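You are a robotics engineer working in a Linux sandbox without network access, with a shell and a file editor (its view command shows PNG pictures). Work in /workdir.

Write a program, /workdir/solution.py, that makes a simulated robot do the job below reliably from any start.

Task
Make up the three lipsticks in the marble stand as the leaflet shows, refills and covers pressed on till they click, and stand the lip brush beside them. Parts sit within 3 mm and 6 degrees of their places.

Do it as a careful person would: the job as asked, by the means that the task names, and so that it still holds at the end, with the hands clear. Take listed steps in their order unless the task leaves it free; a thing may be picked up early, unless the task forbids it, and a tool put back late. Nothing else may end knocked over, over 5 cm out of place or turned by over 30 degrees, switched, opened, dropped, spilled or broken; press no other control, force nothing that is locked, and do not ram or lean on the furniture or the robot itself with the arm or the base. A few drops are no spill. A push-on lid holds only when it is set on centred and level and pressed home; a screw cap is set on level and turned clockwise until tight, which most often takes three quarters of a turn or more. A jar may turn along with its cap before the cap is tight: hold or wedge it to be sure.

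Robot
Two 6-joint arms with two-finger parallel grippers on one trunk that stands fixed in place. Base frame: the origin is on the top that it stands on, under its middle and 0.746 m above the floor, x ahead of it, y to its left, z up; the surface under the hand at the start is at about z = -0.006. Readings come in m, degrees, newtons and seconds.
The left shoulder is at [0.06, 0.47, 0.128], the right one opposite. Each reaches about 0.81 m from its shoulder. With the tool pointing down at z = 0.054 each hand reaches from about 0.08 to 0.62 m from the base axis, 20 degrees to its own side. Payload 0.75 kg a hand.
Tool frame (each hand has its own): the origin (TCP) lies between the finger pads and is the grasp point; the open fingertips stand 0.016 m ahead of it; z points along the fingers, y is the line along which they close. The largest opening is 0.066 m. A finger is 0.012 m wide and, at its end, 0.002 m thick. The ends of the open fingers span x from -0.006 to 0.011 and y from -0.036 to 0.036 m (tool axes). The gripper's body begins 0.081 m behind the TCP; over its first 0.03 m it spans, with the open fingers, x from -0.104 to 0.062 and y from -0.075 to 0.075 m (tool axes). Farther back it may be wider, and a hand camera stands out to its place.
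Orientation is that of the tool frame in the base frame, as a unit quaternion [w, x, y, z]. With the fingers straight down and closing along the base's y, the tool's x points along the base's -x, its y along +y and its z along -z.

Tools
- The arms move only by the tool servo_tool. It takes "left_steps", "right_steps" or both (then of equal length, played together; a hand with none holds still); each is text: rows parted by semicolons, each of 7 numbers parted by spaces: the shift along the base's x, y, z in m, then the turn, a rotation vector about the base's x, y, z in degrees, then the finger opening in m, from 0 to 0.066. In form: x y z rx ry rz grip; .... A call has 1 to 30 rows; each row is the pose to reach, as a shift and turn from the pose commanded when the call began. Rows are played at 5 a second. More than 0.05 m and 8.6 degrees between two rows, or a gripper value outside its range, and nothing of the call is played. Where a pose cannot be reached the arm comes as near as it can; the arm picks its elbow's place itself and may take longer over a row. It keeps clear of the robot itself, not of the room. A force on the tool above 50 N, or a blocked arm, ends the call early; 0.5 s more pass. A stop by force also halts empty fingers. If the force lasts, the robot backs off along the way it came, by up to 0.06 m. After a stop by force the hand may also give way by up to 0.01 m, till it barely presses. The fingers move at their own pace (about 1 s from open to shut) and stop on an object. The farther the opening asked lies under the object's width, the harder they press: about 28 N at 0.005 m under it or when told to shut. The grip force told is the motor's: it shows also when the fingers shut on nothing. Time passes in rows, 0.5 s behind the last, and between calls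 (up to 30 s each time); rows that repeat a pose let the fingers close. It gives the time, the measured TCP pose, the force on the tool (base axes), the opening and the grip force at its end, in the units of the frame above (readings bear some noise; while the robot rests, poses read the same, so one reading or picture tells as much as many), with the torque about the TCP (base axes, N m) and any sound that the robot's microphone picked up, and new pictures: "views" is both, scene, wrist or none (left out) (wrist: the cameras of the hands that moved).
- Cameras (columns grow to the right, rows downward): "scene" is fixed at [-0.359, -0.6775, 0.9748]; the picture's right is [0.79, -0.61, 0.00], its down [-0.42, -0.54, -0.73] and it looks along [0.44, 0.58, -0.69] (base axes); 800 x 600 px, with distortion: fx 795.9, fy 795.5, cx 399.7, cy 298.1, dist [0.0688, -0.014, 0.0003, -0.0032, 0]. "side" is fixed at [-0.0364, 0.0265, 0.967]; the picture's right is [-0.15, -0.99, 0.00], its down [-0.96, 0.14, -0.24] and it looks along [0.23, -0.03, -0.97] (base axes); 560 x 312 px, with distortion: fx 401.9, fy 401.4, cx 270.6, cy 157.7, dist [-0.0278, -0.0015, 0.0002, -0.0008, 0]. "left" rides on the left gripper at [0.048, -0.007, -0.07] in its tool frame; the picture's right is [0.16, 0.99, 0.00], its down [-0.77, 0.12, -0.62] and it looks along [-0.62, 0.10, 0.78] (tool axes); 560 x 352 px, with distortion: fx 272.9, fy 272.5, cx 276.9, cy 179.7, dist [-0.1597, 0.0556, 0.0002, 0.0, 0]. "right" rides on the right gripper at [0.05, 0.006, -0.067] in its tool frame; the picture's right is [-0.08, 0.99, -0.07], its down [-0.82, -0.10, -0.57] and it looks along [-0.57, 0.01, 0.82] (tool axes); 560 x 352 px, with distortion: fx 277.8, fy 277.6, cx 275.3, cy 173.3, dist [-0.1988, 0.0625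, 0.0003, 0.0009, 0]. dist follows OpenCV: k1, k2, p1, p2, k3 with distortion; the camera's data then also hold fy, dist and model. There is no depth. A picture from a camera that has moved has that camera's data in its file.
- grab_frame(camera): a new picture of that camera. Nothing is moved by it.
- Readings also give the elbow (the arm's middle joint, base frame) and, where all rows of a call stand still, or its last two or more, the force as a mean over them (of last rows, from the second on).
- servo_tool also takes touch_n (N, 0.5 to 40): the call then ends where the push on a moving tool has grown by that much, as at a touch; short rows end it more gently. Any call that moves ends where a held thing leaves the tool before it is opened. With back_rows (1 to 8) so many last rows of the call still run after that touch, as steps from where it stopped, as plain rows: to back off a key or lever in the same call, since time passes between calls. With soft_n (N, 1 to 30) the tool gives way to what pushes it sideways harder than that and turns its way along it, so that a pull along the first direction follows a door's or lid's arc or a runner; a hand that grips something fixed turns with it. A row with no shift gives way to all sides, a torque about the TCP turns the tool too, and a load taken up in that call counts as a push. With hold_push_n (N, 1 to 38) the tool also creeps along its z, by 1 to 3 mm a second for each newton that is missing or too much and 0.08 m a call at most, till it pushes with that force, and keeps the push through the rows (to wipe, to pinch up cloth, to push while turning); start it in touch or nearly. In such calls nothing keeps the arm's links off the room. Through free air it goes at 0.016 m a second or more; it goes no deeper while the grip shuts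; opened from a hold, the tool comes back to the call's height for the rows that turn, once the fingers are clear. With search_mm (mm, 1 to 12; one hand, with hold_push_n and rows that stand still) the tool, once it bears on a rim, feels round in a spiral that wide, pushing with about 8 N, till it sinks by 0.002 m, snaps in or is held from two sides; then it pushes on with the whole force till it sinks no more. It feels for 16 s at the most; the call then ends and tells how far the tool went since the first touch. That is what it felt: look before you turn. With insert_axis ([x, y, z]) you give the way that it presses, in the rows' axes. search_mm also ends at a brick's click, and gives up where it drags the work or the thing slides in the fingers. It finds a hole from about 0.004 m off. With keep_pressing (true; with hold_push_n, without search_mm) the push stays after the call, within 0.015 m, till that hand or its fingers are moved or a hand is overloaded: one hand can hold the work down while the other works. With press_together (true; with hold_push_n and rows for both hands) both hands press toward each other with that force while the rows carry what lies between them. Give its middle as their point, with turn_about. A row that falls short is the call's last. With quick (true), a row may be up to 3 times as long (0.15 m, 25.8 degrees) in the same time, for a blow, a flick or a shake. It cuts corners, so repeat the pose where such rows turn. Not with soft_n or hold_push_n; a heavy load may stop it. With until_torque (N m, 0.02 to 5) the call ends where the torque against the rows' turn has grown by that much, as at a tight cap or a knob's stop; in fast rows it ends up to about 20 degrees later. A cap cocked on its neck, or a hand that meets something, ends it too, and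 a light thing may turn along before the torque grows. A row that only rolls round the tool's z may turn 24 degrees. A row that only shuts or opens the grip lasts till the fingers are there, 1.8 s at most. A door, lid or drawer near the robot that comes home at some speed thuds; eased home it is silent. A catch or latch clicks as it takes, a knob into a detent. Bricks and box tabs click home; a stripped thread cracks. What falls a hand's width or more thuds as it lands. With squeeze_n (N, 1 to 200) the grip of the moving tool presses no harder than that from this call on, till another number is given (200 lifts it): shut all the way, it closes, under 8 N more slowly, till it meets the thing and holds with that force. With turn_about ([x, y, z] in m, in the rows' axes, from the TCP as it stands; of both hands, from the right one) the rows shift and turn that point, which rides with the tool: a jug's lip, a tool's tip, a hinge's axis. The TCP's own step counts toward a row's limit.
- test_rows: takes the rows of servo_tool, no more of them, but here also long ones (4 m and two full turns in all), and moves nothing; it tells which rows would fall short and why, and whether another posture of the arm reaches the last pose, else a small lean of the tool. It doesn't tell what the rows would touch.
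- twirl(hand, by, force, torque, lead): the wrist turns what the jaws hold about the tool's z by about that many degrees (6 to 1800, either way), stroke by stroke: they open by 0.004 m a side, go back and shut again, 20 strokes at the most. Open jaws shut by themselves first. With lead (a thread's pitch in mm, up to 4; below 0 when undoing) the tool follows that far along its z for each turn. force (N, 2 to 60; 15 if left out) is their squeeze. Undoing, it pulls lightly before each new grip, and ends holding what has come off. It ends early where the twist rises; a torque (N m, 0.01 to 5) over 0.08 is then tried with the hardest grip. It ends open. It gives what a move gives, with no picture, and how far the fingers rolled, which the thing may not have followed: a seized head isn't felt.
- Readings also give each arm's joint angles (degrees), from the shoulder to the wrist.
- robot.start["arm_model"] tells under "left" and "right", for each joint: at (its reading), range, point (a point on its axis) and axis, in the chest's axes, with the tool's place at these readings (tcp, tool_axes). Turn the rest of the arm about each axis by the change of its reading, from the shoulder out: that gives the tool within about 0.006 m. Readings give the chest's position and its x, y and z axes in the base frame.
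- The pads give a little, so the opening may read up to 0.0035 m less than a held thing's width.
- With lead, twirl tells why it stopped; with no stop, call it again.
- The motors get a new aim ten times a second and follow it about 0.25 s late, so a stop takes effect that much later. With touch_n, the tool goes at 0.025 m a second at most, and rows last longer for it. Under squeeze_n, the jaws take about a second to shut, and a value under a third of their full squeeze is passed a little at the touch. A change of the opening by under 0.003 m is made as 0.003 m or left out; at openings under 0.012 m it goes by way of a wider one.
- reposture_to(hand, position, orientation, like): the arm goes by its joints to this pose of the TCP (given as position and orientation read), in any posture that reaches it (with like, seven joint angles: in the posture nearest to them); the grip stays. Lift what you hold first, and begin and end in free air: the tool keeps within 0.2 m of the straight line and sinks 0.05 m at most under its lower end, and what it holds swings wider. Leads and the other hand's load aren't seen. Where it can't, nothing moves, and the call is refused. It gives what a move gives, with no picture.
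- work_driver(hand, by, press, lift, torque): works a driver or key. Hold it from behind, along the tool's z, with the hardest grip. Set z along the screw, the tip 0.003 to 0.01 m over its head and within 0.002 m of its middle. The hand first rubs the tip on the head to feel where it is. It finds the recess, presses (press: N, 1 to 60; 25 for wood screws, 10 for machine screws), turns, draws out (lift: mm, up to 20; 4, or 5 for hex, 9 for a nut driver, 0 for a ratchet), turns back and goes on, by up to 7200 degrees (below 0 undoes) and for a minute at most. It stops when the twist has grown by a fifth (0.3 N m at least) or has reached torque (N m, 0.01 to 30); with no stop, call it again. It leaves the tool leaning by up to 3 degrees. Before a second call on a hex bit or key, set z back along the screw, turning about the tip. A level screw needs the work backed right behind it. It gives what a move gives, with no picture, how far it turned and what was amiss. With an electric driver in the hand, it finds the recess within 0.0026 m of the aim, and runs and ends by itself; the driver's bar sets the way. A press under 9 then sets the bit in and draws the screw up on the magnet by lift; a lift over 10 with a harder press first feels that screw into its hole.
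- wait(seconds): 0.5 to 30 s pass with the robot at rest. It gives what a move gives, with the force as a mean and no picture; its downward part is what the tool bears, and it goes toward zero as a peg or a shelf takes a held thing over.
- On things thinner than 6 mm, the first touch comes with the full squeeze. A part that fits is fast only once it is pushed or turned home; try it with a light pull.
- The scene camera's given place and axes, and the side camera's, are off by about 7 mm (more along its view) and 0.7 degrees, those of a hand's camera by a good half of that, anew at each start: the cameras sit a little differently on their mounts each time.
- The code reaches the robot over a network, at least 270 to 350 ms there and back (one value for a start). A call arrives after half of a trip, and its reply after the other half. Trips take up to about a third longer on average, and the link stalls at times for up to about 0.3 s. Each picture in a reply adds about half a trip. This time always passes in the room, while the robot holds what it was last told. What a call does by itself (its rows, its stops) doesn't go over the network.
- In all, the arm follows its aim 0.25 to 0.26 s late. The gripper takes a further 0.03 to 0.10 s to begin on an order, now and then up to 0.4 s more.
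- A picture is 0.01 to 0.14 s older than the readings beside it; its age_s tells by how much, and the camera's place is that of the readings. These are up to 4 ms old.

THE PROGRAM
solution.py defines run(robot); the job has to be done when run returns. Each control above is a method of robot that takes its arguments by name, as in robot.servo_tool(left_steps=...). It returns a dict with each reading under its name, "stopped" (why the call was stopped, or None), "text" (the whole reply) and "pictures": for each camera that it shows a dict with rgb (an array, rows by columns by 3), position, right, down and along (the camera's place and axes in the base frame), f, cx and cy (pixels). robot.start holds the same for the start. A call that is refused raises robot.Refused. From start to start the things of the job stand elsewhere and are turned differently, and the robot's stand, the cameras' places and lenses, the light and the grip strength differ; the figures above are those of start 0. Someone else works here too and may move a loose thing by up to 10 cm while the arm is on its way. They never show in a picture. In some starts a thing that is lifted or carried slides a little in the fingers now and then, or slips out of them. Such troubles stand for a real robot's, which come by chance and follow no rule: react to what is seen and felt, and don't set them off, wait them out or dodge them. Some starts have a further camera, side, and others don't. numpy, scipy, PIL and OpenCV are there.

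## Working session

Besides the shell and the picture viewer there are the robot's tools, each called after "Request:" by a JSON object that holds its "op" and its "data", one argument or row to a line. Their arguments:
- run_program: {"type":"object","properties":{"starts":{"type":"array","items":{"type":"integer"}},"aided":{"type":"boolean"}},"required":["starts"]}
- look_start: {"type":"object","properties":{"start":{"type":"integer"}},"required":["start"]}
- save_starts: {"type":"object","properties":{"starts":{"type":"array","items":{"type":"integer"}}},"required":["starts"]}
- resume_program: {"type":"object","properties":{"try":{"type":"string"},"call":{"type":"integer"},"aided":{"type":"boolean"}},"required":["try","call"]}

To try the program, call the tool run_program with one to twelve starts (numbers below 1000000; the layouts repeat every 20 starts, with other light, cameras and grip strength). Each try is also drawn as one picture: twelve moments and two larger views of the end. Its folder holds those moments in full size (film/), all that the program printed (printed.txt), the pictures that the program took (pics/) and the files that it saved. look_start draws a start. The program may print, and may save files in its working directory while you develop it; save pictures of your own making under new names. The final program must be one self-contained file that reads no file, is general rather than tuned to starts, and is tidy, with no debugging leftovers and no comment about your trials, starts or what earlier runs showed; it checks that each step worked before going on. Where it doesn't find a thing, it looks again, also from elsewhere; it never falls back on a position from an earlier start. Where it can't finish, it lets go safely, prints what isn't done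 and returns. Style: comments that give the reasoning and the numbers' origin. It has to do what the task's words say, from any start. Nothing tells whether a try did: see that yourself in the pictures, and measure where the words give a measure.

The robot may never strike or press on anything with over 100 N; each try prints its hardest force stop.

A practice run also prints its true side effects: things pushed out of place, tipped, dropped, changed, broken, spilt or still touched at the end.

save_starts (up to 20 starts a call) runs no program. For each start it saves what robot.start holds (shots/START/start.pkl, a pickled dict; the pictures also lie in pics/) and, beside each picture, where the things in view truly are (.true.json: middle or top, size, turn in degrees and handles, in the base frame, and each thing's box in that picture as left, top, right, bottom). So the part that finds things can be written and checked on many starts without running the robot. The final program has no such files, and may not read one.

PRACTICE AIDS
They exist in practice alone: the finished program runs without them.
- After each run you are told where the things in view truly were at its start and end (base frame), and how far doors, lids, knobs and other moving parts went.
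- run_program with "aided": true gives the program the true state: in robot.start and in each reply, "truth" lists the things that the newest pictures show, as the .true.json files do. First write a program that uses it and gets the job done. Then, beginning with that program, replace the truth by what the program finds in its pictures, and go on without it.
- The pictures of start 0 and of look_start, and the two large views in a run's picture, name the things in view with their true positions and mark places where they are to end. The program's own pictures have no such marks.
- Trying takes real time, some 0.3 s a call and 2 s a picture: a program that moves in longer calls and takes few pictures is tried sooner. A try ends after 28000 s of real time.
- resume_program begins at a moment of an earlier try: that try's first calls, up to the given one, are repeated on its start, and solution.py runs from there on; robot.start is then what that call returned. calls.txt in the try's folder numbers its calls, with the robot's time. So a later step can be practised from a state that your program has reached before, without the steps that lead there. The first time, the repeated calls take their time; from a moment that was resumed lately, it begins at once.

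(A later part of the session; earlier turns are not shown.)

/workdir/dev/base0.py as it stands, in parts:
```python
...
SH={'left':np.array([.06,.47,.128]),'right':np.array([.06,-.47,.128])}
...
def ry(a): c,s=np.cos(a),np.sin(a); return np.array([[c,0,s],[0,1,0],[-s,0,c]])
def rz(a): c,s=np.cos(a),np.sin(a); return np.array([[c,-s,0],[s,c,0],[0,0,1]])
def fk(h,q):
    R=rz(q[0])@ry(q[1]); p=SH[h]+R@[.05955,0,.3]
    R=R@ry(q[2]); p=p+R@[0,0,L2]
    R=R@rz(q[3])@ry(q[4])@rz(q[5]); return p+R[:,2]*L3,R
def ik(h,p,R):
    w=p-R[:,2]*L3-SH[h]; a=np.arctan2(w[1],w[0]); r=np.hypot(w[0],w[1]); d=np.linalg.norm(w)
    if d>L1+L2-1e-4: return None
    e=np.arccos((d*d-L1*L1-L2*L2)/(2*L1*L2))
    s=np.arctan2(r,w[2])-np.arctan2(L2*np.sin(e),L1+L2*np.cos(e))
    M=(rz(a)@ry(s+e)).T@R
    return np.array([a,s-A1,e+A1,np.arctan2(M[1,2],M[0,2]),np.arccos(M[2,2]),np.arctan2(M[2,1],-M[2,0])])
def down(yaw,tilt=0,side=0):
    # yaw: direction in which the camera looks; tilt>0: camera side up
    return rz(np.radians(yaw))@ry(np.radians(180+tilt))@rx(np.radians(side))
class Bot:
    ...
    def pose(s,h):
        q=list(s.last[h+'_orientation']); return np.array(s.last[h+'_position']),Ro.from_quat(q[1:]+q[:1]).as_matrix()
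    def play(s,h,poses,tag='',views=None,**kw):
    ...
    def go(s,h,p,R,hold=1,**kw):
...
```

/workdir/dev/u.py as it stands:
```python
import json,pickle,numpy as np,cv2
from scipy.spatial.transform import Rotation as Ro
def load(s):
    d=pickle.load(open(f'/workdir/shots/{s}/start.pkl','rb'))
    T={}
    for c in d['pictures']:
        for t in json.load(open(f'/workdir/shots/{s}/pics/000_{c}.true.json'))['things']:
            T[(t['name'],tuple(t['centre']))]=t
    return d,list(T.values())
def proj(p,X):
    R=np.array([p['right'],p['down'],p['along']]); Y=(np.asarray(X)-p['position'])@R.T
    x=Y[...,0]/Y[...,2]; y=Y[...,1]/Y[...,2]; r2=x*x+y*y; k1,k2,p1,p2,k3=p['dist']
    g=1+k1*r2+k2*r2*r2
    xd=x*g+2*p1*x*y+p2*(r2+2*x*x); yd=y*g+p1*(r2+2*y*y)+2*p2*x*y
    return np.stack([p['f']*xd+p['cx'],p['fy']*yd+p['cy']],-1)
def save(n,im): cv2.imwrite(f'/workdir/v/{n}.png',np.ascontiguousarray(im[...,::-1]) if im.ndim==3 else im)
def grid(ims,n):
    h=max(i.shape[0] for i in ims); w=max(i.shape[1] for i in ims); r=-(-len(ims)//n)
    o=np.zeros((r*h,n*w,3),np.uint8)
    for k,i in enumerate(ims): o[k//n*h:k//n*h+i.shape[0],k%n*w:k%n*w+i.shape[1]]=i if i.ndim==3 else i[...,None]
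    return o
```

View /workdir/v/a.png

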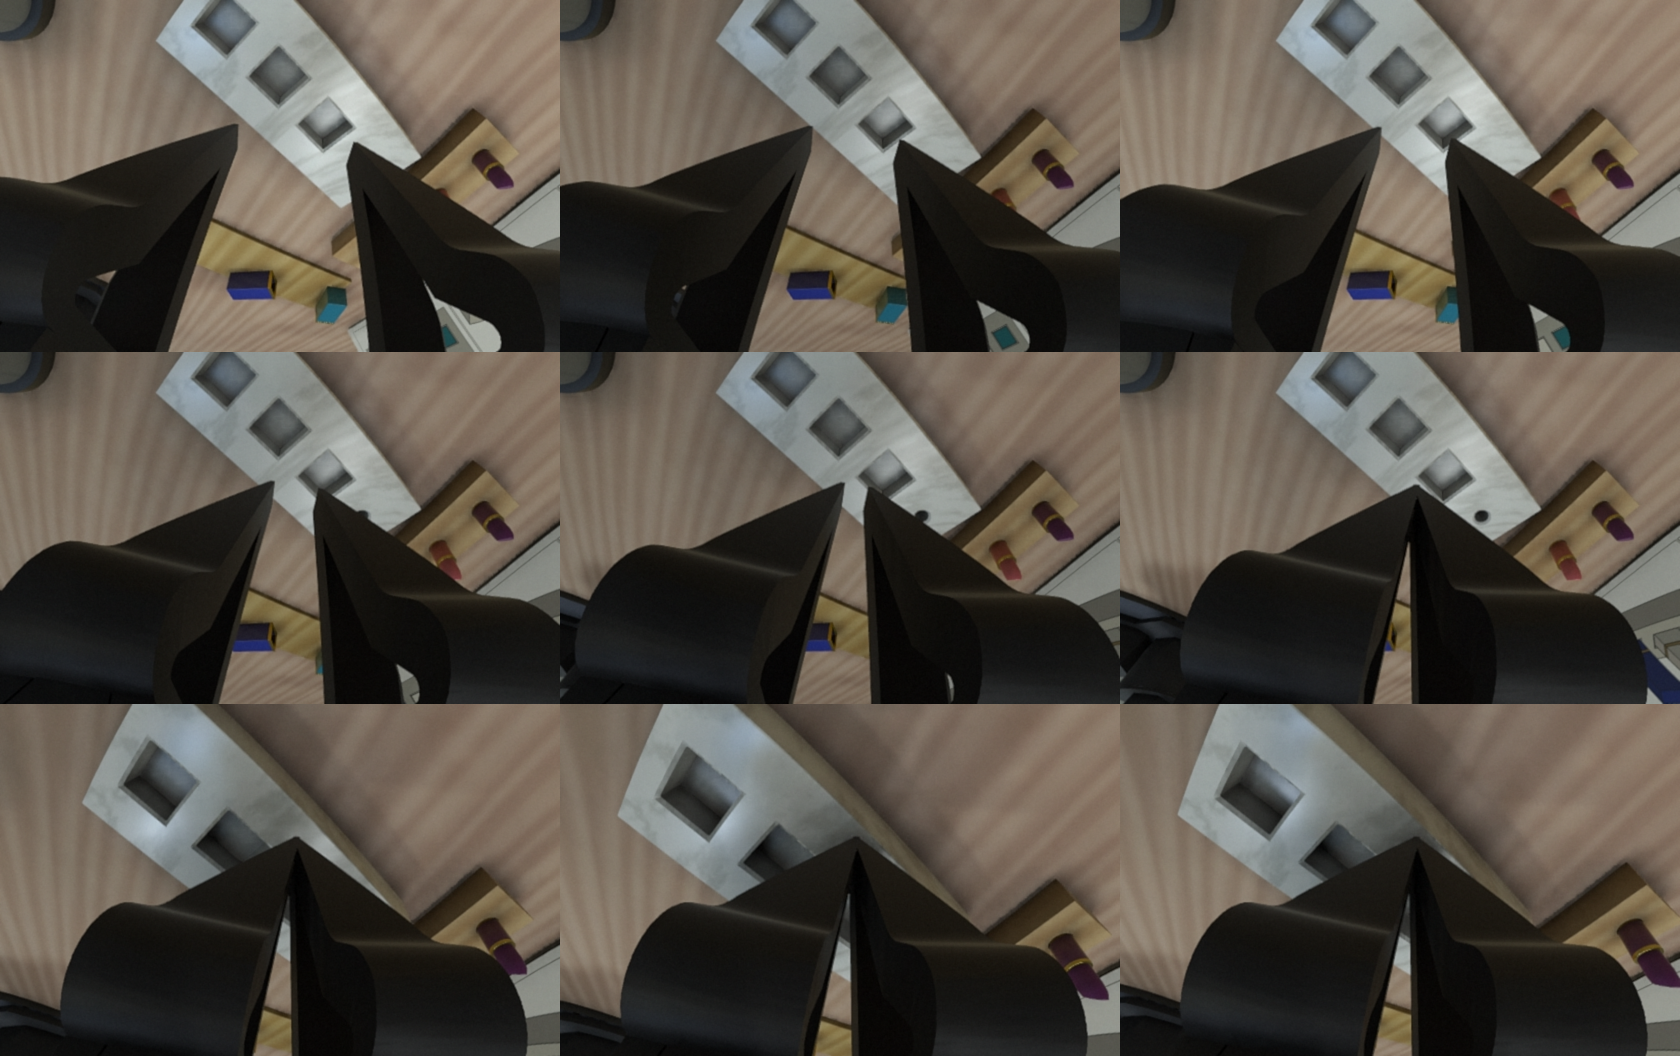

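```bash
cd /workdir/dev; cat > t6.py <<'EOF'
from u import *
from base0 import *
np.set_printoptions(suppress=True,linewidth=200)
h='left'
L=pickle.load(open(f'../runs/004_start5/log.pkl','rb'))
for d in L:
    a=d[h+'_joint angles']; d['q']=np.array([-a[0],a[1],a[3],-a[4],a[5],-a[6]]); d['p']=np.array(d[h+'_position']); d['qc']=np.degrees(ik(h,*d['cmd'][h]))
    if d['tag'] in('j0','j5'): print(d['tag'],(d['p']*1e3).round(1),((d['p']-d['cmd'][h][0])*1e3).round(1),d['q'],(d['q']-d['qc']).round(1),d[h+'_force'])
EOF
python3 t6.py
```

```text
j0 [227.3  14.  104.1] [-0.7  0.3  4.1] [-69.4  27.7  74.3  -1.1  78.    0.7] [ 0.4 -0.3 -0.3 -1.1  0.6  0.7] [1.3, -0.9, 1.0]
j0 [228.9  15.8 102.5] [-1.1  1.3  2.5] [-69.2  27.7  74.6  -1.1  77.9   0.8] [ 0.3 -0.3  0.  -1.1  0.5  0.8] [-0.2, -2.6, 1.0]
j0 [230.3  16.7 101.2] [-1.7  1.5  1.2] [-69.   27.7  74.9  -1.1  77.6   0.7] [ 0.3 -0.3  0.3 -1.1  0.2  0.7] [0.7, -2.5, 2.3]
j0 [232.4  17.5 101.2] [-1.6  1.5  1.2] [-68.7  27.7  74.9  -1.1  77.6   0.7] [ 0.3 -0.3  0.3 -1.1  0.2  0.7] [-0.3, -1.1, 1.2]
j0 [235.9  18.9 101. ] [-2.   1.4  1. ] [-68.3  27.7  74.9  -1.1  77.6   0.7] [ 0.2 -0.3  0.3 -1.1  0.2  0.7] [-1.0, 0.1, 0.7]
j0 [239.6  20.5 100.9] [-2.2  1.4  0.9] [-67.8  27.7  74.9  -1.1  77.6   0.7] [ 0.2 -0.3  0.3 -1.1  0.2  0.7] [2.0, -2.8, 0.9]
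j0 [239.7  20.6 100.9] [-0.2  2.3  0.9] [-67.8  27.7  74.9  -1.1  77.6   0.7] [ 0.5 -0.3  0.3 -1.1  0.2  0.7] [1.4, -2.3, 0.9]
j0 [237.9  19.8 100.8] [-0.   2.3  0.8] [-68.   27.7  74.9  -1.1  77.6   0.6] [ 0.5 -0.3  0.3 -1.1  0.2  0.6] [0.5, 1.2, 0.0]
j0 [237.1  19.5 100.9] [1.2 2.8 0.9] [-68.1  27.7  74.9  -1.1  77.6   0.6] [ 0.7 -0.3  0.3 -1.1  0.2  0.6] [0.7, -0.7, 0.8]
j0 [234.9  18.6 100.9] [0.9 2.6 0.9] [-68.4  27.7  74.9  -1.1  77.6   0.6] [ 0.6 -0.3  0.3 -1.1  0.2  0.6] [0.3, 0.8, -0.2]
j0 [232.8  17.8 101. ] [0.8 2.6 1. ] [-68.6  27.7  74.9  -1.1  77.6   0.6] [ 0.7 -0.3  0.3 -1.1  0.2  0.6] [-0.4, 0.6, 0.3]
j0 [230.8  17.  101.1] [0.8 2.5 1.1] [-68.9  27.7  74.9  -1.1  77.6   0.6] [ 0.6 -0.3  0.3 -1.1  0.2  0.6] [0.2, 0.7, 0.6]
j0 [226.3  15.3 101. ] [0.3 2.3 1. ] [-69.5  27.7  74.9  -1.1  77.6   0.6] [ 0.5 -0.3  0.3 -1.1  0.2  0.6] [-0.3, 1.0, 1.0]
j0 [222.9  14.1 100.9] [0.9 2.5 0.9] [-69.9  27.6  74.9  -1.1  77.6   0.6] [ 0.6 -0.4  0.3 -1.1  0.2  0.6] [0.5, -0.9, 0.1]
j0 [218.4  12.5 101.1] [0.4 2.3 1.1] [-70.5  27.6  74.9  -1.1  77.6   0.6] [ 0.5 -0.4  0.3 -1.1  0.2  0.6] [0.3, 0.6, -0.6]
j0 [210.2   9.7 101. ] [0.3 2.2 1. ] [-71.5  27.6  75.   -1.1  77.6   0.7] [ 0.5 -0.4  0.4 -1.1  0.2  0.7] [0.6, -0.7, 0.9]
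j0 [211.5  10.2 101.2] [-0.5  2.1  1.2] [-71.3  27.6  75.   -1.1  77.6   0.7] [ 0.5 -0.4  0.4 -1.1  0.2  0.7] [0.3, -0.1, 0.6]
j0 [212.8  10.7 101.3] [-1.2  1.9  1.3] [-71.2  27.6  75.   -1.1  77.6   0.8] [ 0.3 -0.4  0.4 -1.1  0.2  0.8] [0.0, -0.2, 0.2]
j0 [213.9  11.1 101.1] [-2.1  1.6  1.1] [-71.   27.6  75.   -1.1  77.6   0.7] [ 0.3 -0.4  0.4 -1.1  0.2  0.7] [1.0, -0.5, 0.4]
j0 [216.   11.7 101.1] [-2.   1.5  1.1] [-70.8  27.6  75.   -1.1  77.6   0.7] [ 0.2 -0.4  0.4 -1.1  0.2  0.7] [1.0, -1.6, 1.2]
j0 [220.2  13.3 100.9] [-1.8  1.7  0.9] [-70.2  27.6  75.   -1.1  77.6   0.7] [ 0.3 -0.4  0.4 -1.1  0.2  0.7] [1.0, -3.4, 0.4]
j0 [224.9  15.1 101. ] [-1.1  2.1  1. ] [-69.6  27.7  75.   -1.1  77.6   0.8] [ 0.4 -0.3  0.4 -1.1  0.2  0.8] [1.5, -3.2, 0.8]
j5 [226.3  15.2 102.3] [0.3 2.2 2.3] [-69.5  27.6  74.8  -1.   77.8   0.7] [ 0.5 -0.4  0.2 -1.   0.4  0.5] [-1.0, 2.8, -1.2]
j5 [226.3  15.2 102.3] [0.3 2.2 2.3] [-69.5  27.6  74.8  -1.   77.8   1. ] [ 0.5 -0.4  0.2 -1.   0.4  0.5] [-0.9, -1.2, 1.0]
j5 [226.3  15.2 102.3] [0.3 2.2 2.3] [-69.5  27.6  74.8  -1.   77.8   1. ] [ 0.5 -0.4  0.2 -1.   0.4  0.3] [0.3, -2.3, 1.3]
j5 [226.3  15.2 102.3] [0.3 2.2 2.3] [-69.5  27.6  74.8  -1.   77.8   1.3] [ 0.5 -0.4  0.2 -1.   0.4  0.3] [-0.6, 0.3, 0.8]
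j5 [226.3  15.2 102.3] [0.3 2.2 2.3] [-69.5  27.6  74.8  -1.   77.8   1.9] [ 0.5 -0.4  0.2 -1.   0.4  0.4] [-1.0, -0.7, 0.4]
j5 [226.2  15.2 102.2] [0.2 2.2 2.2] [-69.5  27.6  74.8  -1.   77.8   2.3] [ 0.5 -0.4  0.2 -1.   0.4  0.3] [0.7, -2.7, 1.0]
j5 [226.2  15.2 102.2] [0.2 2.2 2.2] [-69.5  27.6  74.8  -1.   77.8   2.3] [ 0.5 -0.4  0.2 -1.   0.4  0.6] [0.5, -0.3, 0.5]
j5 [226.2  15.2 102.2] [0.2 2.2 2.2] [-69.5  27.6  74.8  -1.   77.8   2.3] [ 0.5 -0.4  0.2 -1.   0.4  0.8] [0.0, -0.3, 0.3]
j5 [226.2  15.2 102.2] [0.2 2.2 2.2] [-69.5  27.6  74.8  -1.   77.8   1.9] [ 0.5 -0.4  0.2 -1.   0.4  0.7] [-0.1, 0.2, 1.1]
j5 [226.2  15.2 102.2] [0.2 2.2 2.2] [-69.5  27.6  74.8  -1.   77.8   1.9] [ 0.5 -0.4  0.2 -1.   0.4  0.9] [0.7, -1.5, 1.2]
j5 [225.9  15.1 102.3] [-0.1  2.1  2.3] [-69.6  27.6  74.8  -1.   77.8   1.4] [ 0.4 -0.4  0.2 -1.   0.4  0.7] [0.0, 1.5, -0.5]
j5 [225.9  15.1 102.2] [-0.1  2.1  2.2] [-69.6  27.6  74.8  -1.   77.8   1.4] [ 0.4 -0.4  0.2 -1.   0.4  0.9] [-0.1, 0.5, 0.6]
j5 [225.9  15.1 102.2] [-0.1  2.1  2.2] [-69.6  27.6  74.8  -1.   77.8   0.9] [ 0.4 -0.4  0.2 -1.   0.4  0.9] [-1.1, 1.0, -0.2]
j5 [225.9  15.1 102.2] [-0.1  2.1  2.2] [-69.6  27.6  74.8  -1.   77.8   0.3] [ 0.4 -0.4  0.2 -1.   0.4  0.8] [0.9, -1.3, -0.3]
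j5 [225.9  15.1 102.2] [-0.1  2.1  2.2] [-69.6  27.6  74.8  -1.   77.8  -0. ] [ 0.4 -0.4  0.2 -1.   0.4  1. ] [0.5, -0.7, 0.8]
j5 [225.9  15.1 102.2] [-0.1  2.1  2.2] [-69.6  27.6  74.8  -1.   77.8  -1.1] [ 0.4 -0.4  0.2 -1.   0.4  0.9] [0.3, -1.5, 0.3]
j5 [225.9  15.1 102.2] [-0.1  2.1  2.2] [-69.6  27.6  74.8  -1.   77.8  -1.1] [ 0.4 -0.4  0.2 -1.   0.4  0.7] [-0.2, -0.2, 0.4]
j5 [225.9  15.1 102.2] [-0.1  2.1  2.2] [-69.6  27.6  74.8  -1.   77.8  -1.1] [ 0.4 -0.4  0.2 -1.   0.4  0.4] [-0.4, 0.3, 0.1]
j5 [225.9  15.1 102.2] [-0.1  2.1  2.2] [-69.6  27.6  74.8  -1.   77.8  -0.8] [ 0.4 -0.4  0.2 -1.   0.4  0.5] [1.1, -0.7, 1.3]
j5 [225.9  15.1 102.2] [-0.1  2.1  2.2] [-69.6  27.6  74.8  -1.   77.8  -0.5] [ 0.4 -0.4  0.2 -1.   0.4  0.5] [1.0, -0.7, 1.1]
j5 [225.9  15.1 102.2] [-0.1  2.1  2.2] [-69.6  27.6  74.8  -1.   77.8  -0.1] [ 0.4 -0.4  0.2 -1.   0.4  0.4] [0.4, -1.0, 1.3]
j5 [225.9  15.1 102.2] [-0.1  2.1  2.2] [-69.6  27.6  74.8  -1.   77.8   0.2] [ 0.4 -0.4  0.2 -1.   0.4  0.2] [-1.2, 0.7, 1.4]
```

```bash
cd /workdir/dev; cat > t7.py <<'EOF'
from u import *
from base0 import *
from scipy.optimize import least_squares
np.set_printoptions(suppress=True,linewidth=200)
E=lambda v:Ro.from_rotvec(v).as_matrix()
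def jac(h,q):
    p,R=fk(h,q); J=[]
    for d in np.eye(6)*1e-5:
        p1,R1=fk(h,q+d); J.append(np.r_[p1-p,Ro.from_matrix(R1@R.T).as_rotvec()]/1e-5)
    return np.array(J).T
def gtorque(h,q):
    def U(q):
        R=rz(q[0])@ry(q[1]); e=R@[.05955,0,.3]; R2=R@ry(q[2]); w=e+R2@[0,0,L2]; R3=R2@rz(q[3])@ry(q[4])@rz(q[5])
        return 9.81*(.8*(R@[.01,0,.2])[2]+.73*(e+R2@[0,0,.18])[2]+.75*(w+R3@[-.02,0,.1])[2])
    return np.array([(U(q-d)-U(q+d))/2e-4 for d in np.eye(6)*1e-4])
for runs,h in ((['003_start5','004_start5'],'left'),(['003_start5'],'right'),(['004_start22'],'left')):
  D=[]
  for run in runs:
    L=pickle.load(open(f'../runs/{run}/log.pkl','rb'))
    for d in L[3:]:
        if d['tag']=='touch': break
        if h+'_force' not in d or (d['tag'].startswith('look') and (h not in d['tag'] or not d['pictures'])): continue
        qq=d[h+'_orientation']; d['R']=Ro.from_quat(qq[1:]+qq[:1]).as_matrix(); d['p']=np.array(d[h+'_position']); d['q']=ik(h,d['p'],d['R'])
        d['tau']=-jac(h,d['q']).T@np.r_[d[h+'_force'],d[h+'_moment']]; d['g']=gtorque(h,d['q']); D.append(d)
  tau=np.array([d['tau'] for d in D]); g=np.array([d['g'] for d in D])
  def err(x): return np.array([ik(h,d['cmd'][h][0]+x[:3],d['cmd'][h][1]@E(x[3:6]))-d['q'] for d in D])
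  def f(x): return np.r_[np.degrees(err(x)-tau*x[6:12]-g*x[12:18]).ravel(),x[:6]*10,x[12:18]*10]
  x=least_squares(f,np.zeros(18),x_scale=.001).x
  R0=L[0]['cmd'][h][1]
  print(runs,h,'off',(x[:3]*1e3).round(1),np.degrees(x[3:6]).round(2),'vertical would be',Ro.from_matrix(R0.T@down(0)).as_rotvec(degrees=True).round(2))
  print(' kp',(1/x[6:12]).round(1),'kp2',[np.polyfit(err(x)[:,j],tau[:,j],1)[0].round(1) for j in range(6)],'g frac',(x[12:18]/x[6:12]).round(3),'res deg',f(x)[:-12].reshape(-1,6).std(0).round(2))
  fr=np.array([d['tag'] not in('press','lift') for d in D])
  print(' err pct',np.percentile(np.degrees(err(x))[fr],[3,15,85,97],axis=0).round(2).T.tolist())
EOF
python3 t7.py
```

```text
['003_start5', '004_start5'] left off [0.2 0.1 7.2] [ 1.02 -0.87 -0.05] vertical would be [ 0.8  -0.57 -0.34]
 kp [1683.1  280.2  327.8  583.5  290.7   91.3] kp2 [np.float64(14.9), np.float64(210.0), np.float64(206.4), np.float64(2.9), np.float64(26.4), np.float64(0.5)] g frac [  0.     -0.45   -0.168 -14.297 -15.433   2.025] res deg [0.1  0.4  0.26 0.15 0.3  0.17]
 err pct [[-0.21, -0.09, 0.07, 0.17], [-1.77, -0.65, -0.48, -0.14], [-0.63, -0.37, 0.13, 0.44], [-0.36, -0.17, 0.1, 0.31], [-0.81, -0.63, -0.19, 0.06], [-0.35, -0.17, 0.12, 0.41]]
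['003_start5'] right off [ 0.9 -0.1  4.3] [-0.3  -1.03  0.11] vertical would be [-0.46 -0.8   0.11]
 kp [  671.9   -59.    256.9   100.6 -2590.7    78.9] kp2 [np.float64(7.2), np.float64(-26.5), np.float64(99.9), np.float64(6.6), np.float64(-39.5), np.float64(0.3)] g frac [ 0.     0.186 -0.459 -1.32  56.574  0.068] res deg [0.15 0.56 0.42 0.24 0.28 0.28]
 err pct [[-0.32, -0.16, 0.15, 0.21], [-2.18, -1.65, -0.12, 0.07], [-1.27, -0.99, 0.16, 0.52], [-0.48, -0.31, 0.27, 0.33], [-0.68, -0.56, 0.07, 0.29], [-0.47, -0.26, 0.26, 0.5]]
['004_start22'] left off [ 0.3  0.1 10.2] [ 1.04 -0.92 -0.04] vertical would be [ 0.69 -0.34 -0.34]
 kp [2896.3  317.6  384.6  221.6  557.8   98.6] kp2 [np.float64(11.5), np.float64(217.4), np.float64(189.7), np.float64(14.4), np.float64(39.4), np.float64(1.1)] g frac [ -0.     -0.457  -0.688   3.381 -22.514   0.032] res deg [0.08 0.38 0.29 0.11 0.28 0.13]
 err pct [[-0.14, -0.04, 0.1, 0.21], [-1.92, -0.85, -0.48, -0.31], [-0.97, -0.63, -0.27, -0.11], [-0.21, -0.06, 0.11, 0.31], [-0.7, -0.5, -0.15, 0.21], [-0.22, -0.13, 0.14, 0.24]]
```

```bash
cd /workdir; df -h . | tail -1; cat > dev/e3.py <<'EOF'
def jac(h,q):
    p,R=fk(h,q); J=[]
    for d in np.eye(6)*1e-5:
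        p1,R1=fk(h,q+d); J.append(np.r_[p1-p,Ro.from_matrix(R1@R.T).as_rotvec()]/1e-5)
    return np.array(J).T
def getq(b,h):
    a=b.last[h+'_joint angles']; s=-1 if h=='left' else 1
    q=np.radians([s*a[0],a[1],a[3],s*a[4],a[5],s*a[6]]); p,R=b.pose(h); p1,R1=fk(h,q)
    w=1/np.r_[[4e-5]*3,[6e-4]*3]; J=jac(h,q)*w[:,None]
    return q+np.linalg.solve(J.T@J+np.eye(6)/5e-4**2,J.T@(w*np.r_[p-p1,Ro.from_matrix(R@R1.T).as_rotvec()]))
def run(robot):
    b=Bot(robot); rng=np.random.default_rng(0); out=[]
    for h in SH: b.cmd[h]=fk(h,getq(b,h)-np.radians([0,.6,.2,0,.2,0]))
    try:
        park={'left':([.25,.4,.25],down(-20)),'right':([.25,-.4,.25],down(20))}
        for h in SH: b.go(h,*park[h],tag='park')
        lo=np.radians([-.13,-1.6,-.7,-.25,-.55,-.25]); hi=np.radians([.13,-.1,.1,.25,.05,.25])
        for h,p,R in (('left',[.2,.0,.1],down(-70)),('right',[.2,.0,.13],down(90,45))):
          b.go(h,np.add(p,[0,0,.08]),R)
          for rep in range(12):
            rows=[1,3,6][rep%3]; mid=rep//3%2
            b.go(h,np.add(p,[0,0,.05]),R); 
            P=np.array(p)+[0,0,.02]
            for k in range(12):
                if k%4==0: P=P+[0,0,-.01]
                if k%4==1: P=P+[*rng.normal(0,.001,2),0]
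                q=getq(b,h); qd=ik(h,P,R); c0=ik(h,*b.cmd[h]); st=qd-q
                c=np.where(st>4e-4,qd+hi,np.where(st<-4e-4,qd+lo,q+(lo+hi)/2 if mid else c0))
                b.play(h,[fk(h,c-st*(1-(i+1)/rows)) for i in range(rows)])
                q1=getq(b,h); mv=q1-q
                hi=np.where((st>4e-4)&(mv>3e-4),hi+.3*(c-q1-hi),np.where(st>4e-4,hi+np.minimum(st,.002)*.5,hi)); lo=np.where((st<-4e-4)&(mv<-3e-4),lo+.3*(c-q1-lo),np.where(st<-4e-4,lo+np.maximum(st,-.002)*.5,lo))
                out.append(dict(h=h,rows=rows,mid=mid,k=k,q=q,qd=qd,c0=c0,c=c,q1=q1,lo=lo,hi=hi,err=b.pose(h)[0]-P))
          b.go(h,np.add(p,[0,0,.1]),R); b.go(h,*park[h])
    finally: pickle.dump(out,open('out.pkl','wb'))
EOF
cat dev/base0.py dev/e3.py > solution.py
```

```text
/dev/vda        252G  1.8G   80G   3% /
```

Request:
{"op": "run_program", "data": {
  "starts": [5,13,30],
  "aided": true
}}

```text
start 5: the program crashed; ended at 245 s after 161 calls; force stops 0; side effects: none; picture: runs/005_start5/film.png
truly, at the start (base frame, m): marble lipstick stand middle [0.226, 0.013, 0.006], turned -18.0 degrees; lipstick case middle [0.35, 0.219, 0.016], turned 30.0 degrees; lipstick case middle [0.178, 0.195, 0.016], turned 72.0 degrees; lipstick case middle [0.188, 0.118, 0.01], turned 96.0 degrees; lip brush middle [0.349, -0.084, 0.046], turned -19.0 degrees; lipstick refill middle [0.355, -0.001, 0.021], turned 33.0 degrees; lipstick cover middle [0.379, -0.184, 0.009], turned 2.0 degrees; lipstick refill middle [0.352, -0.042, 0.021], turned 62.0 degrees; lipstick cover middle [0.173, -0.174, 0.009], turned 171.0 degrees; lipstick refill middle [0.358, 0.04, 0.021], turned 30.0 degrees; lipstick cover middle [0.283, -0.194, 0.009], turned -114.0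 degrees; refill rack middle [0.353, -0.022, 0.001], turned -94.0 degrees; case board middle [0.263, 0.19, -0.005], turned -85.0 degrees; lipstick leaflet middle [0.547, -0.04, 0.124], turned -88.0 degrees; cover board middle [0.277, -0.176, -0.005], turned -93.0 degrees
truly, at the end (base frame, m): marble lipstick stand middle [0.226, 0.013, 0.006], turned -18.0 degrees; lipstick case middle [0.35, 0.219, 0.016], turned 30.0 degrees; lipstick case middle [0.178, 0.195, 0.016], turned 72.0 degrees; lipstick case middle [0.188, 0.118, 0.01], turned 96.0 degrees; lip brush middle [0.349, -0.084, 0.046], turned -19.0 degrees; lipstick refill middle [0.355, -0.001, 0.021], turned 33.0 degrees; lipstick cover middle [0.379, -0.184, 0.009], turned 2.0 degrees; lipstick refill middle [0.352, -0.042, 0.021], turned 62.0 degrees; lipstick cover middle [0.173, -0.174, 0.009], turned 171.0 degrees; lipstick refill middle [0.358, 0.04, 0.021], turned 30.0 degrees; lipstick cover middle [0.283, -0.194, 0.009], turned -114.0 degrees; case board middle [0.263, 0.19, -0.005], turned -85.0 degrees; cover board middle [0.277, -0.176, -0.005], turned -93.0 degrees
unreachable right [0.2  0.   0.21]
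unreachable right [0.2  0.   0.18]
Traceback (most recent call last):
  File "solution.py", line 82, in run
    q=getq(b,h); qd=ik(h,P,R); c0=ik(h,*b.cmd[h]); st=qd-q
                                                      ~~^~
TypeError: unsupported operand type(s) for -: 'NoneType' and 'float'

start 13: the program crashed; ended at 251 s after 161 calls; force stops 0; side effects: none; picture: runs/005_start13/film.png
truly, at the start (base frame, m): marble lipstick stand middle [0.297, 0.001, 0.008], turned -83.0 degrees; lipstick case middle [0.314, 0.246, 0.019], turned 99.0 degrees; lipstick case middle [0.237, 0.185, 0.019], turned 87.0 degrees; lipstick case middle [0.259, 0.142, 0.012], turned 86.0 degrees; lip brush middle [0.407, -0.047, 0.052], turned -142.0 degrees; lipstick refill middle [0.442, 0.038, 0.025], turned -35.0 degrees; lipstick cover middle [0.447, -0.157, 0.011], turned 5.0 degrees; lipstick refill middle [0.425, -0.005, 0.025], turned -152.0 degrees; lipstick cover middle [0.225, -0.125, 0.01], turned -174.0 degrees; lipstick refill middle [0.46, 0.08, 0.025], turned 4.0 degrees; lipstick cover middle [0.356, -0.138, 0.025], turned 73.0 degrees; cover board middle [0.343, -0.141, -0.005], turned -84.0 degrees; case board middle [0.324, 0.222, -0.005], turned -89.0 degrees; refill rack middle [0.434, 0.016, 0.002], turned -112.0 degrees; lipstick leaflet middle [0.612, -0.009, 0.125], turned -95.0 degrees
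truly, at the end (base frame, m): marble lipstick stand middle [0.297, 0.001, 0.008], turned -83.0 degrees; lipstick case middle [0.314, 0.246, 0.019], turned 99.0 degrees; lipstick case middle [0.237, 0.185, 0.019], turned 87.0 degrees; lipstick case middle [0.259, 0.142, 0.012], turned 86.0 degrees; lip brush middle [0.407, -0.047, 0.052], turned -142.0 degrees; lipstick refill middle [0.442, 0.038, 0.025], turned -35.0 degrees; lipstick cover middle [0.447, -0.157, 0.011], turned 5.0 degrees; lipstick refill middle [0.425, -0.005, 0.025], turned -152.0 degrees; lipstick cover middle [0.225, -0.125, 0.01], turned -174.0 degrees; lipstick refill middle [0.46, 0.08, 0.025], turned 4.0 degrees; lipstick cover middle [0.356, -0.138, 0.025], turned 73.0 degrees; case board middle [0.324, 0.222, -0.005], turned -89.0 degrees; cover board middle [0.343, -0.141, -0.005], turned -84.0 degrees
unreachable right [0.2  0.   0.21]
unreachable right [0.2  0.   0.18]
Traceback (most recent call last):
  File "solution.py", line 82, in run
    q=getq(b,h); qd=ik(h,P,R); c0=ik(h,*b.cmd[h]); st=qd-q
                                                      ~~^~
TypeError: unsupported operand type(s) for -: 'NoneType' and 'float'

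start 30: the program crashed; ended at 248 s after 161 calls; force stops 0; side effects: none; picture: runs/005_start30/film.png
truly, at the start (base frame, m): marble lipstick stand middle [0.228, 0.058, 0.011], turned 59.0 degrees; lipstick case middle [0.244, 0.283, 0.022], turned -8.0 degrees; lipstick case middle [0.297, 0.177, 0.015], turned -91.0 degrees; lipstick case middle [0.407, 0.225, 0.022], turned -123.0 degrees; lip brush middle [0.388, -0.015, 0.054], turned 58.0 degrees; lipstick refill middle [0.45, 0.095, 0.003], turned -97.0 degrees; lipstick cover middle [0.226, -0.136, 0.014], turned -106.0 degrees; lipstick refill middle [0.393, 0.074, 0.028], turned -90.0 degrees; lipstick cover middle [0.181, -0.096, 0.014], turned 163.0 degrees; lipstick refill middle [0.366, 0.154, 0.003], turned 4.0 degrees; lipstick cover middle [0.356, -0.074, 0.013], turned 85.0 degrees; refill rack middle [0.391, 0.052, 0.006], turned -93.0 degrees; case board middle [0.33, 0.253, -0.001], turned -102.0 degrees; cover board middle [0.284, -0.111, -0.001], turned 85.0 degrees; lipstick leaflet middle [0.574, 0.012, 0.128], turned -94.0 degrees
truly, at the end (base frame, m): marble lipstick stand middle [0.228, 0.058, 0.011], turned 59.0 degrees; lipstick case middle [0.244, 0.283, 0.022], turned -8.0 degrees; lipstick case middle [0.297, 0.177, 0.015], turned -91.0 degrees; lipstick case middle [0.407, 0.225, 0.022], turned -123.0 degrees; lip brush middle [0.388, -0.015, 0.054], turned 58.0 degrees; lipstick refill middle [0.45, 0.095, 0.003], turned -97.0 degrees; lipstick cover middle [0.226, -0.136, 0.014], turned -106.0 degrees; lipstick refill middle [0.393, 0.074, 0.028], turned -90.0 degrees; lipstick cover middle [0.181, -0.096, 0.014], turned 163.0 degrees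; lipstick refill middle [0.366, 0.154, 0.003], turned 4.0 degrees; lipstick cover middle [0.356, -0.074, 0.013], turned 85.0 degrees; case board middle [0.33, 0.253, -0.001], turned -102.0 degrees; cover board middle [0.284, -0.111, -0.001], turned 85.0 degrees; refill rack middle [0.391, 0.052, 0.006], turned -93.0 degrees
unreachable right [0.2  0.   0.21]
unreachable right [0.2  0.   0.18]
Traceback (most recent call last):
  File "solution.py", line 82, in run
    q=getq(b,h); qd=ik(h,P,R); c0=ik(h,*b.cmd[h]); st=qd-q
                                                      ~~^~
TypeError: unsupported operand type(s) for -: 'NoneType' and 'float'
```

```bash
cd /workdir/dev; cat > t8.py <<'EOF'
from u import *
np.set_printoptions(suppress=True,linewidth=200)
for s in (5,13,30):
    O=pickle.load(open(f'../runs/005_start{s}/out.pkl','rb'))
    a=np.radians(-73); A=np.array([[np.cos(a),-np.sin(a),0],[np.sin(a),np.cos(a),0],[0,0,1]])
    print(s,'lo',np.degrees(np.mean([o['lo'] for o in O],0)).round(2),'hi',np.degrees(np.mean([o['hi'] for o in O],0)).round(2))
    for key,f in [('rows%d'%r,lambda o,r=r:o['rows']==r) for r in(1,3,6)]+[('mid%d'%r,lambda o,r=r:o['mid']==r) for r in(0,1)]:
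        print(' ',key,[np.sqrt(np.mean([(o['err']@A*1e3)**2 for o in O if f(o) and o['k']%4==k and o['k']>0],0)).round(2).tolist() for k in range(4)])
O=pickle.load(open(f'../runs/005_start13/out.pkl','rb'))
for o in O[60:84]: print(o['rows'],o['k'],'want',np.degrees(o['qd']-o['q']).round(2),'got',np.degrees(o['q1']-o['q']).round(2),'e',np.degrees(o['c']-o['q1']).round(2),(o['err']@A*1e3).round(1))
EOF
python3 t8.py
```

```text
5 lo [-0.23 -1.62 -0.99  0.01 -0.47 -0.36] hi [ 0.09  0.1  -0.06  0.33  0.08  0.03]
  rows1 [[0.74, 0.4, 0.97], [0.75, 0.89, 1.34], [0.88, 0.83, 1.04], [0.79, 0.73, 1.29]]
  rows3 [[0.62, 0.53, 1.85], [0.7, 0.7, 1.31], [1.11, 0.71, 0.96], [0.98, 0.62, 1.05]]
  rows6 [[0.63, 0.98, 1.21], [0.58, 0.75, 0.85], [1.09, 0.91, 1.2], [0.78, 0.74, 0.67]]
  mid0 [[0.51, 0.79, 0.97], [0.56, 0.82, 1.21], [0.82, 0.98, 0.9], [0.85, 0.8, 0.87]]
  mid1 [[0.79, 0.56, 1.72], [0.78, 0.75, 1.16], [1.21, 0.63, 1.22], [0.87, 0.58, 1.18]]
13 lo [-0.23 -1.61 -0.94 -0.01 -0.32 -0.19] hi [ 0.08  0.06 -0.2   0.35  0.07  0.09]
  rows1 [[0.57, 0.68, 0.84], [0.72, 1.03, 0.83], [0.71, 0.84, 0.73], [0.58, 0.59, 0.75]]
  rows3 [[0.69, 0.72, 0.67], [0.55, 0.65, 0.53], [0.67, 0.63, 0.74], [0.53, 0.64, 0.71]]
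  rows6 [[0.38, 0.45, 0.68], [0.53, 0.78, 0.72], [0.48, 0.59, 0.7], [0.75, 0.47, 0.79]]
  mid0 [[0.66, 0.68, 0.86], [0.65, 1.04, 0.78], [0.52, 0.82, 0.82], [0.54, 0.53, 0.85]]
  mid1 [[0.43, 0.57, 0.58], [0.56, 0.55, 0.62], [0.71, 0.54, 0.62], [0.7, 0.61, 0.63]]
30 lo [-0.18 -1.89 -0.49 -0.01 -0.53 -0.28] hi [ 0.09 -0.2   0.24  0.28 -0.17 -0.03]
  rows1 [[1.06, 0.9, 0.98], [0.94, 0.52, 1.56], [0.72, 0.64, 1.13], [0.72, 0.42, 0.92]]
  rows3 [[0.99, 0.73, 0.84], [1.26, 0.47, 1.93], [0.53, 0.86, 1.01], [0.69, 0.67, 1.14]]
  rows6 [[0.61, 0.44, 0.91], [0.71, 0.46, 0.89], [0.48, 0.53, 0.95], [0.62, 0.64, 0.9]]
  mid0 [[0.67, 0.82, 0.96], [1.22, 0.45, 1.76], [0.71, 0.82, 1.0], [0.66, 0.63, 1.06]]
  mid1 [[1.09, 0.59, 0.86], [0.72, 0.51, 1.23], [0.43, 0.53, 1.07], [0.7, 0.54, 0.92]]
6 0 want [-0.22 -0.75  5.64  0.09 -7.03 -0.3 ] got [-0.22 -0.53  5.27  0.47 -6.6  -0.3 ] e [-0.23 -1.84  0.19  0.03 -0.59 -0.09] [ 0.1  1.2 -0. ]
6 1 want [-0.11 -0.24  0.4  -0.38 -0.44 -0.12] got [-0.11 -0.38  0.68 -0.6  -0.51 -0.19] e [-0.24 -1.55 -0.35  0.21 -0.22 -0.03] [-1.  -0.7 -0.3]
6 2 want [-0.    0.13 -0.28  0.22  0.07  0.07] got [ 0.02  0.02  0.02  0.09 -0.1  -0.  ] e [-0.11  0.18 -1.19  0.43  0.23  0.15] [-0.7 -0.3 -0.6]
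6 3 want [-0.02  0.12 -0.31  0.13  0.17  0.07] got [ 0.    0.16 -0.13  0.   -0.01  0.  ] e [-0.1   0.06 -1.13  0.46  0.28  0.18] [-0.2 -0.2 -1.3]
6 4 want [-0.02  0.37  1.08  0.13 -1.49  0.07] got [-0.01  0.5   0.96  0.21 -1.3  -0.02] e [-0.09 -0.04 -0.03  0.31 -0.45  0.24] [-0.2  0.4 -0.5]
6 5 want [-0.01 -0.25  0.31 -0.08 -0.26  0.09] got [ 0.03 -0.41  0.58 -0.1  -0.48  0.2 ] e [-0.12 -1.48 -0.38  0.07 -0.11  0.07] [-0.4  0.3  0.1]
6 6 want [-0.04  0.17 -0.26  0.01  0.21 -0.12] got [-0.02  0.12 -0.3   0.01  0.49 -0.01] e [-0.25  0.09 -0.96  0.21 -0.13 -0.18] [-0.8  0.1  0.6]
6 7 want [-0.01  0.04  0.04  0.01 -0.28 -0.11] got [ 0.02  0.05  0.32  0.01 -0.39  0.01] e [-0.12  0.05 -0.48  0.21 -0.14 -0.24] [-0.9  0.3 -1.5]
6 8 want [-0.04  0.46  0.89 -0.   -1.53 -0.11] got [ 0.01  0.56  0.74  0.   -1.38  0.  ] e [-0.29 -0.03 -0.13  0.21 -0.37 -0.3 ] [ 0.2  0.4 -0. ]
6 9 want [-0.01 -0.15  0.24 -0.01 -0.18 -0.08] got [-0.01 -0.24  0.32 -0.07 -0.31 -0.28] e [-0.1  -1.5  -0.31  0.28 -0.14 -0.04] [ 0.1 -0.2  0.4]
6 10 want [-0.    0.09 -0.08  0.06  0.13  0.2 ] got [ 0.03 -0.01 -0.01  0.06  0.    0.29] e [-0.14  0.13 -1.05  0.37  0.2   0.06] [0.2 0.3 0.5]
6 11 want [-0.04  0.1  -0.07 -0.    0.13 -0.09] got [-0.14  0.3  -0.45  0.03  0.46  0.  ] e [-0.15 -0.12 -0.64  0.18 -0.21 -0.28] [ 0.5 -0.8  0.2]
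1 0 want [-0.08 -0.19  4.37 -0.03 -6.55 -0.08] got [ 0.04 -0.3   4.71 -0.15 -6.75 -0.06] e [-0.35 -1.46 -0.6   0.18 -0.03 -0.25] [-0.7  0.6 -0.8]
1 1 want [-0.2   0.1  -0.31  0.12  0.19 -0.1 ] got [-0.06  0.01  0.08  0.12 -0.12 -0.13] e [-0.4   0.1  -1.3   0.37  0.34 -0.2 ] [-0.6  1.2 -1.3]
1 2 want [-0.14  0.09 -0.39 -0.    0.31  0.03] got [-0.06 -0.    0.01  0.12 -0.    0.13] e [-0.39  0.16 -1.37  0.24  0.4   0.03] [-0.6  1.1 -1.3]
1 3 want [-0.08  0.09 -0.4  -0.12  0.31 -0.1 ] got [-0.14  0.26 -0.41 -0.04  0.43 -0.21] e [-0.27 -0.06 -1.01  0.01  0.02 -0.11] [-0.4 -0.2 -1.4]
1 4 want [ 0.06  0.24  1.27 -0.08 -1.79  0.11] got [ 0.01 -0.    1.74 -0.01 -2.02  0.  ] e [ 0.1   0.3  -0.83 -0.01  0.06  0.2 ] [-1.2 -0.2 -0.3]
1 5 want [ 0.19 -0.   -0.05 -0.08  0.06  0.25] got [ 0.17  0.05  0.1   0.05 -0.07  0.18] e [ 0.09  0.26 -1.17 -0.1   0.24  0.22] [-0.3  0.3 -1.2]
1 6 want [ 0.02 -0.05 -0.15 -0.13  0.14  0.07] got [ 0.02 -0.31 -0.02 -0.22  0.06  0.13] e [ 0.07 -1.28 -1.18  0.08  0.21  0.11] [-0.2 -0.3  1.5]
1 7 want [-0.    0.26 -0.13  0.09  0.07 -0.06] got [ 0.01  0.19 -0.1   0.07 -0.   -0.  ] e [ 0.06  0.18 -1.11  0.38  0.23 -0.25] [0.2 0.  0.4]
1 8 want [-0.01  0.54  1.14  0.02 -1.56 -0.06] got [ 0.11  0.59  0.96  0.21 -1.46 -0.45] e [-0.04  0.08 -0.32  0.18 -0.2   0.17] [0.5 1.6 0.5]
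1 9 want [-0.21 -0.42  0.8  -0.19 -0.35  0.3 ] got [-0.57 -0.2   0.4  -0.1  -0.2   0.23] e [ 0.05 -1.67 -0.05 -0.07 -0.29  0.22] [ 1.2 -2.8  0.2]
1 10 want [ 0.37 -0.21  0.4  -0.09 -0.16  0.07] got [ 0.18 -0.07  0.04 -0.07  0.01  0.1 ] e [ 0.26 -1.66  0.02 -0.03 -0.34  0.14] [ 1.  -1.5  0.6]
1 11 want [ 0.18 -0.14  0.35 -0.02 -0.16 -0.03] got [ 0.05 -0.11  0.18 -0.03 -0.01 -0.04] e [ 0.27 -1.6  -0.05  0.01 -0.39 -0.09] [ 0.2 -1.2  0.6]
```

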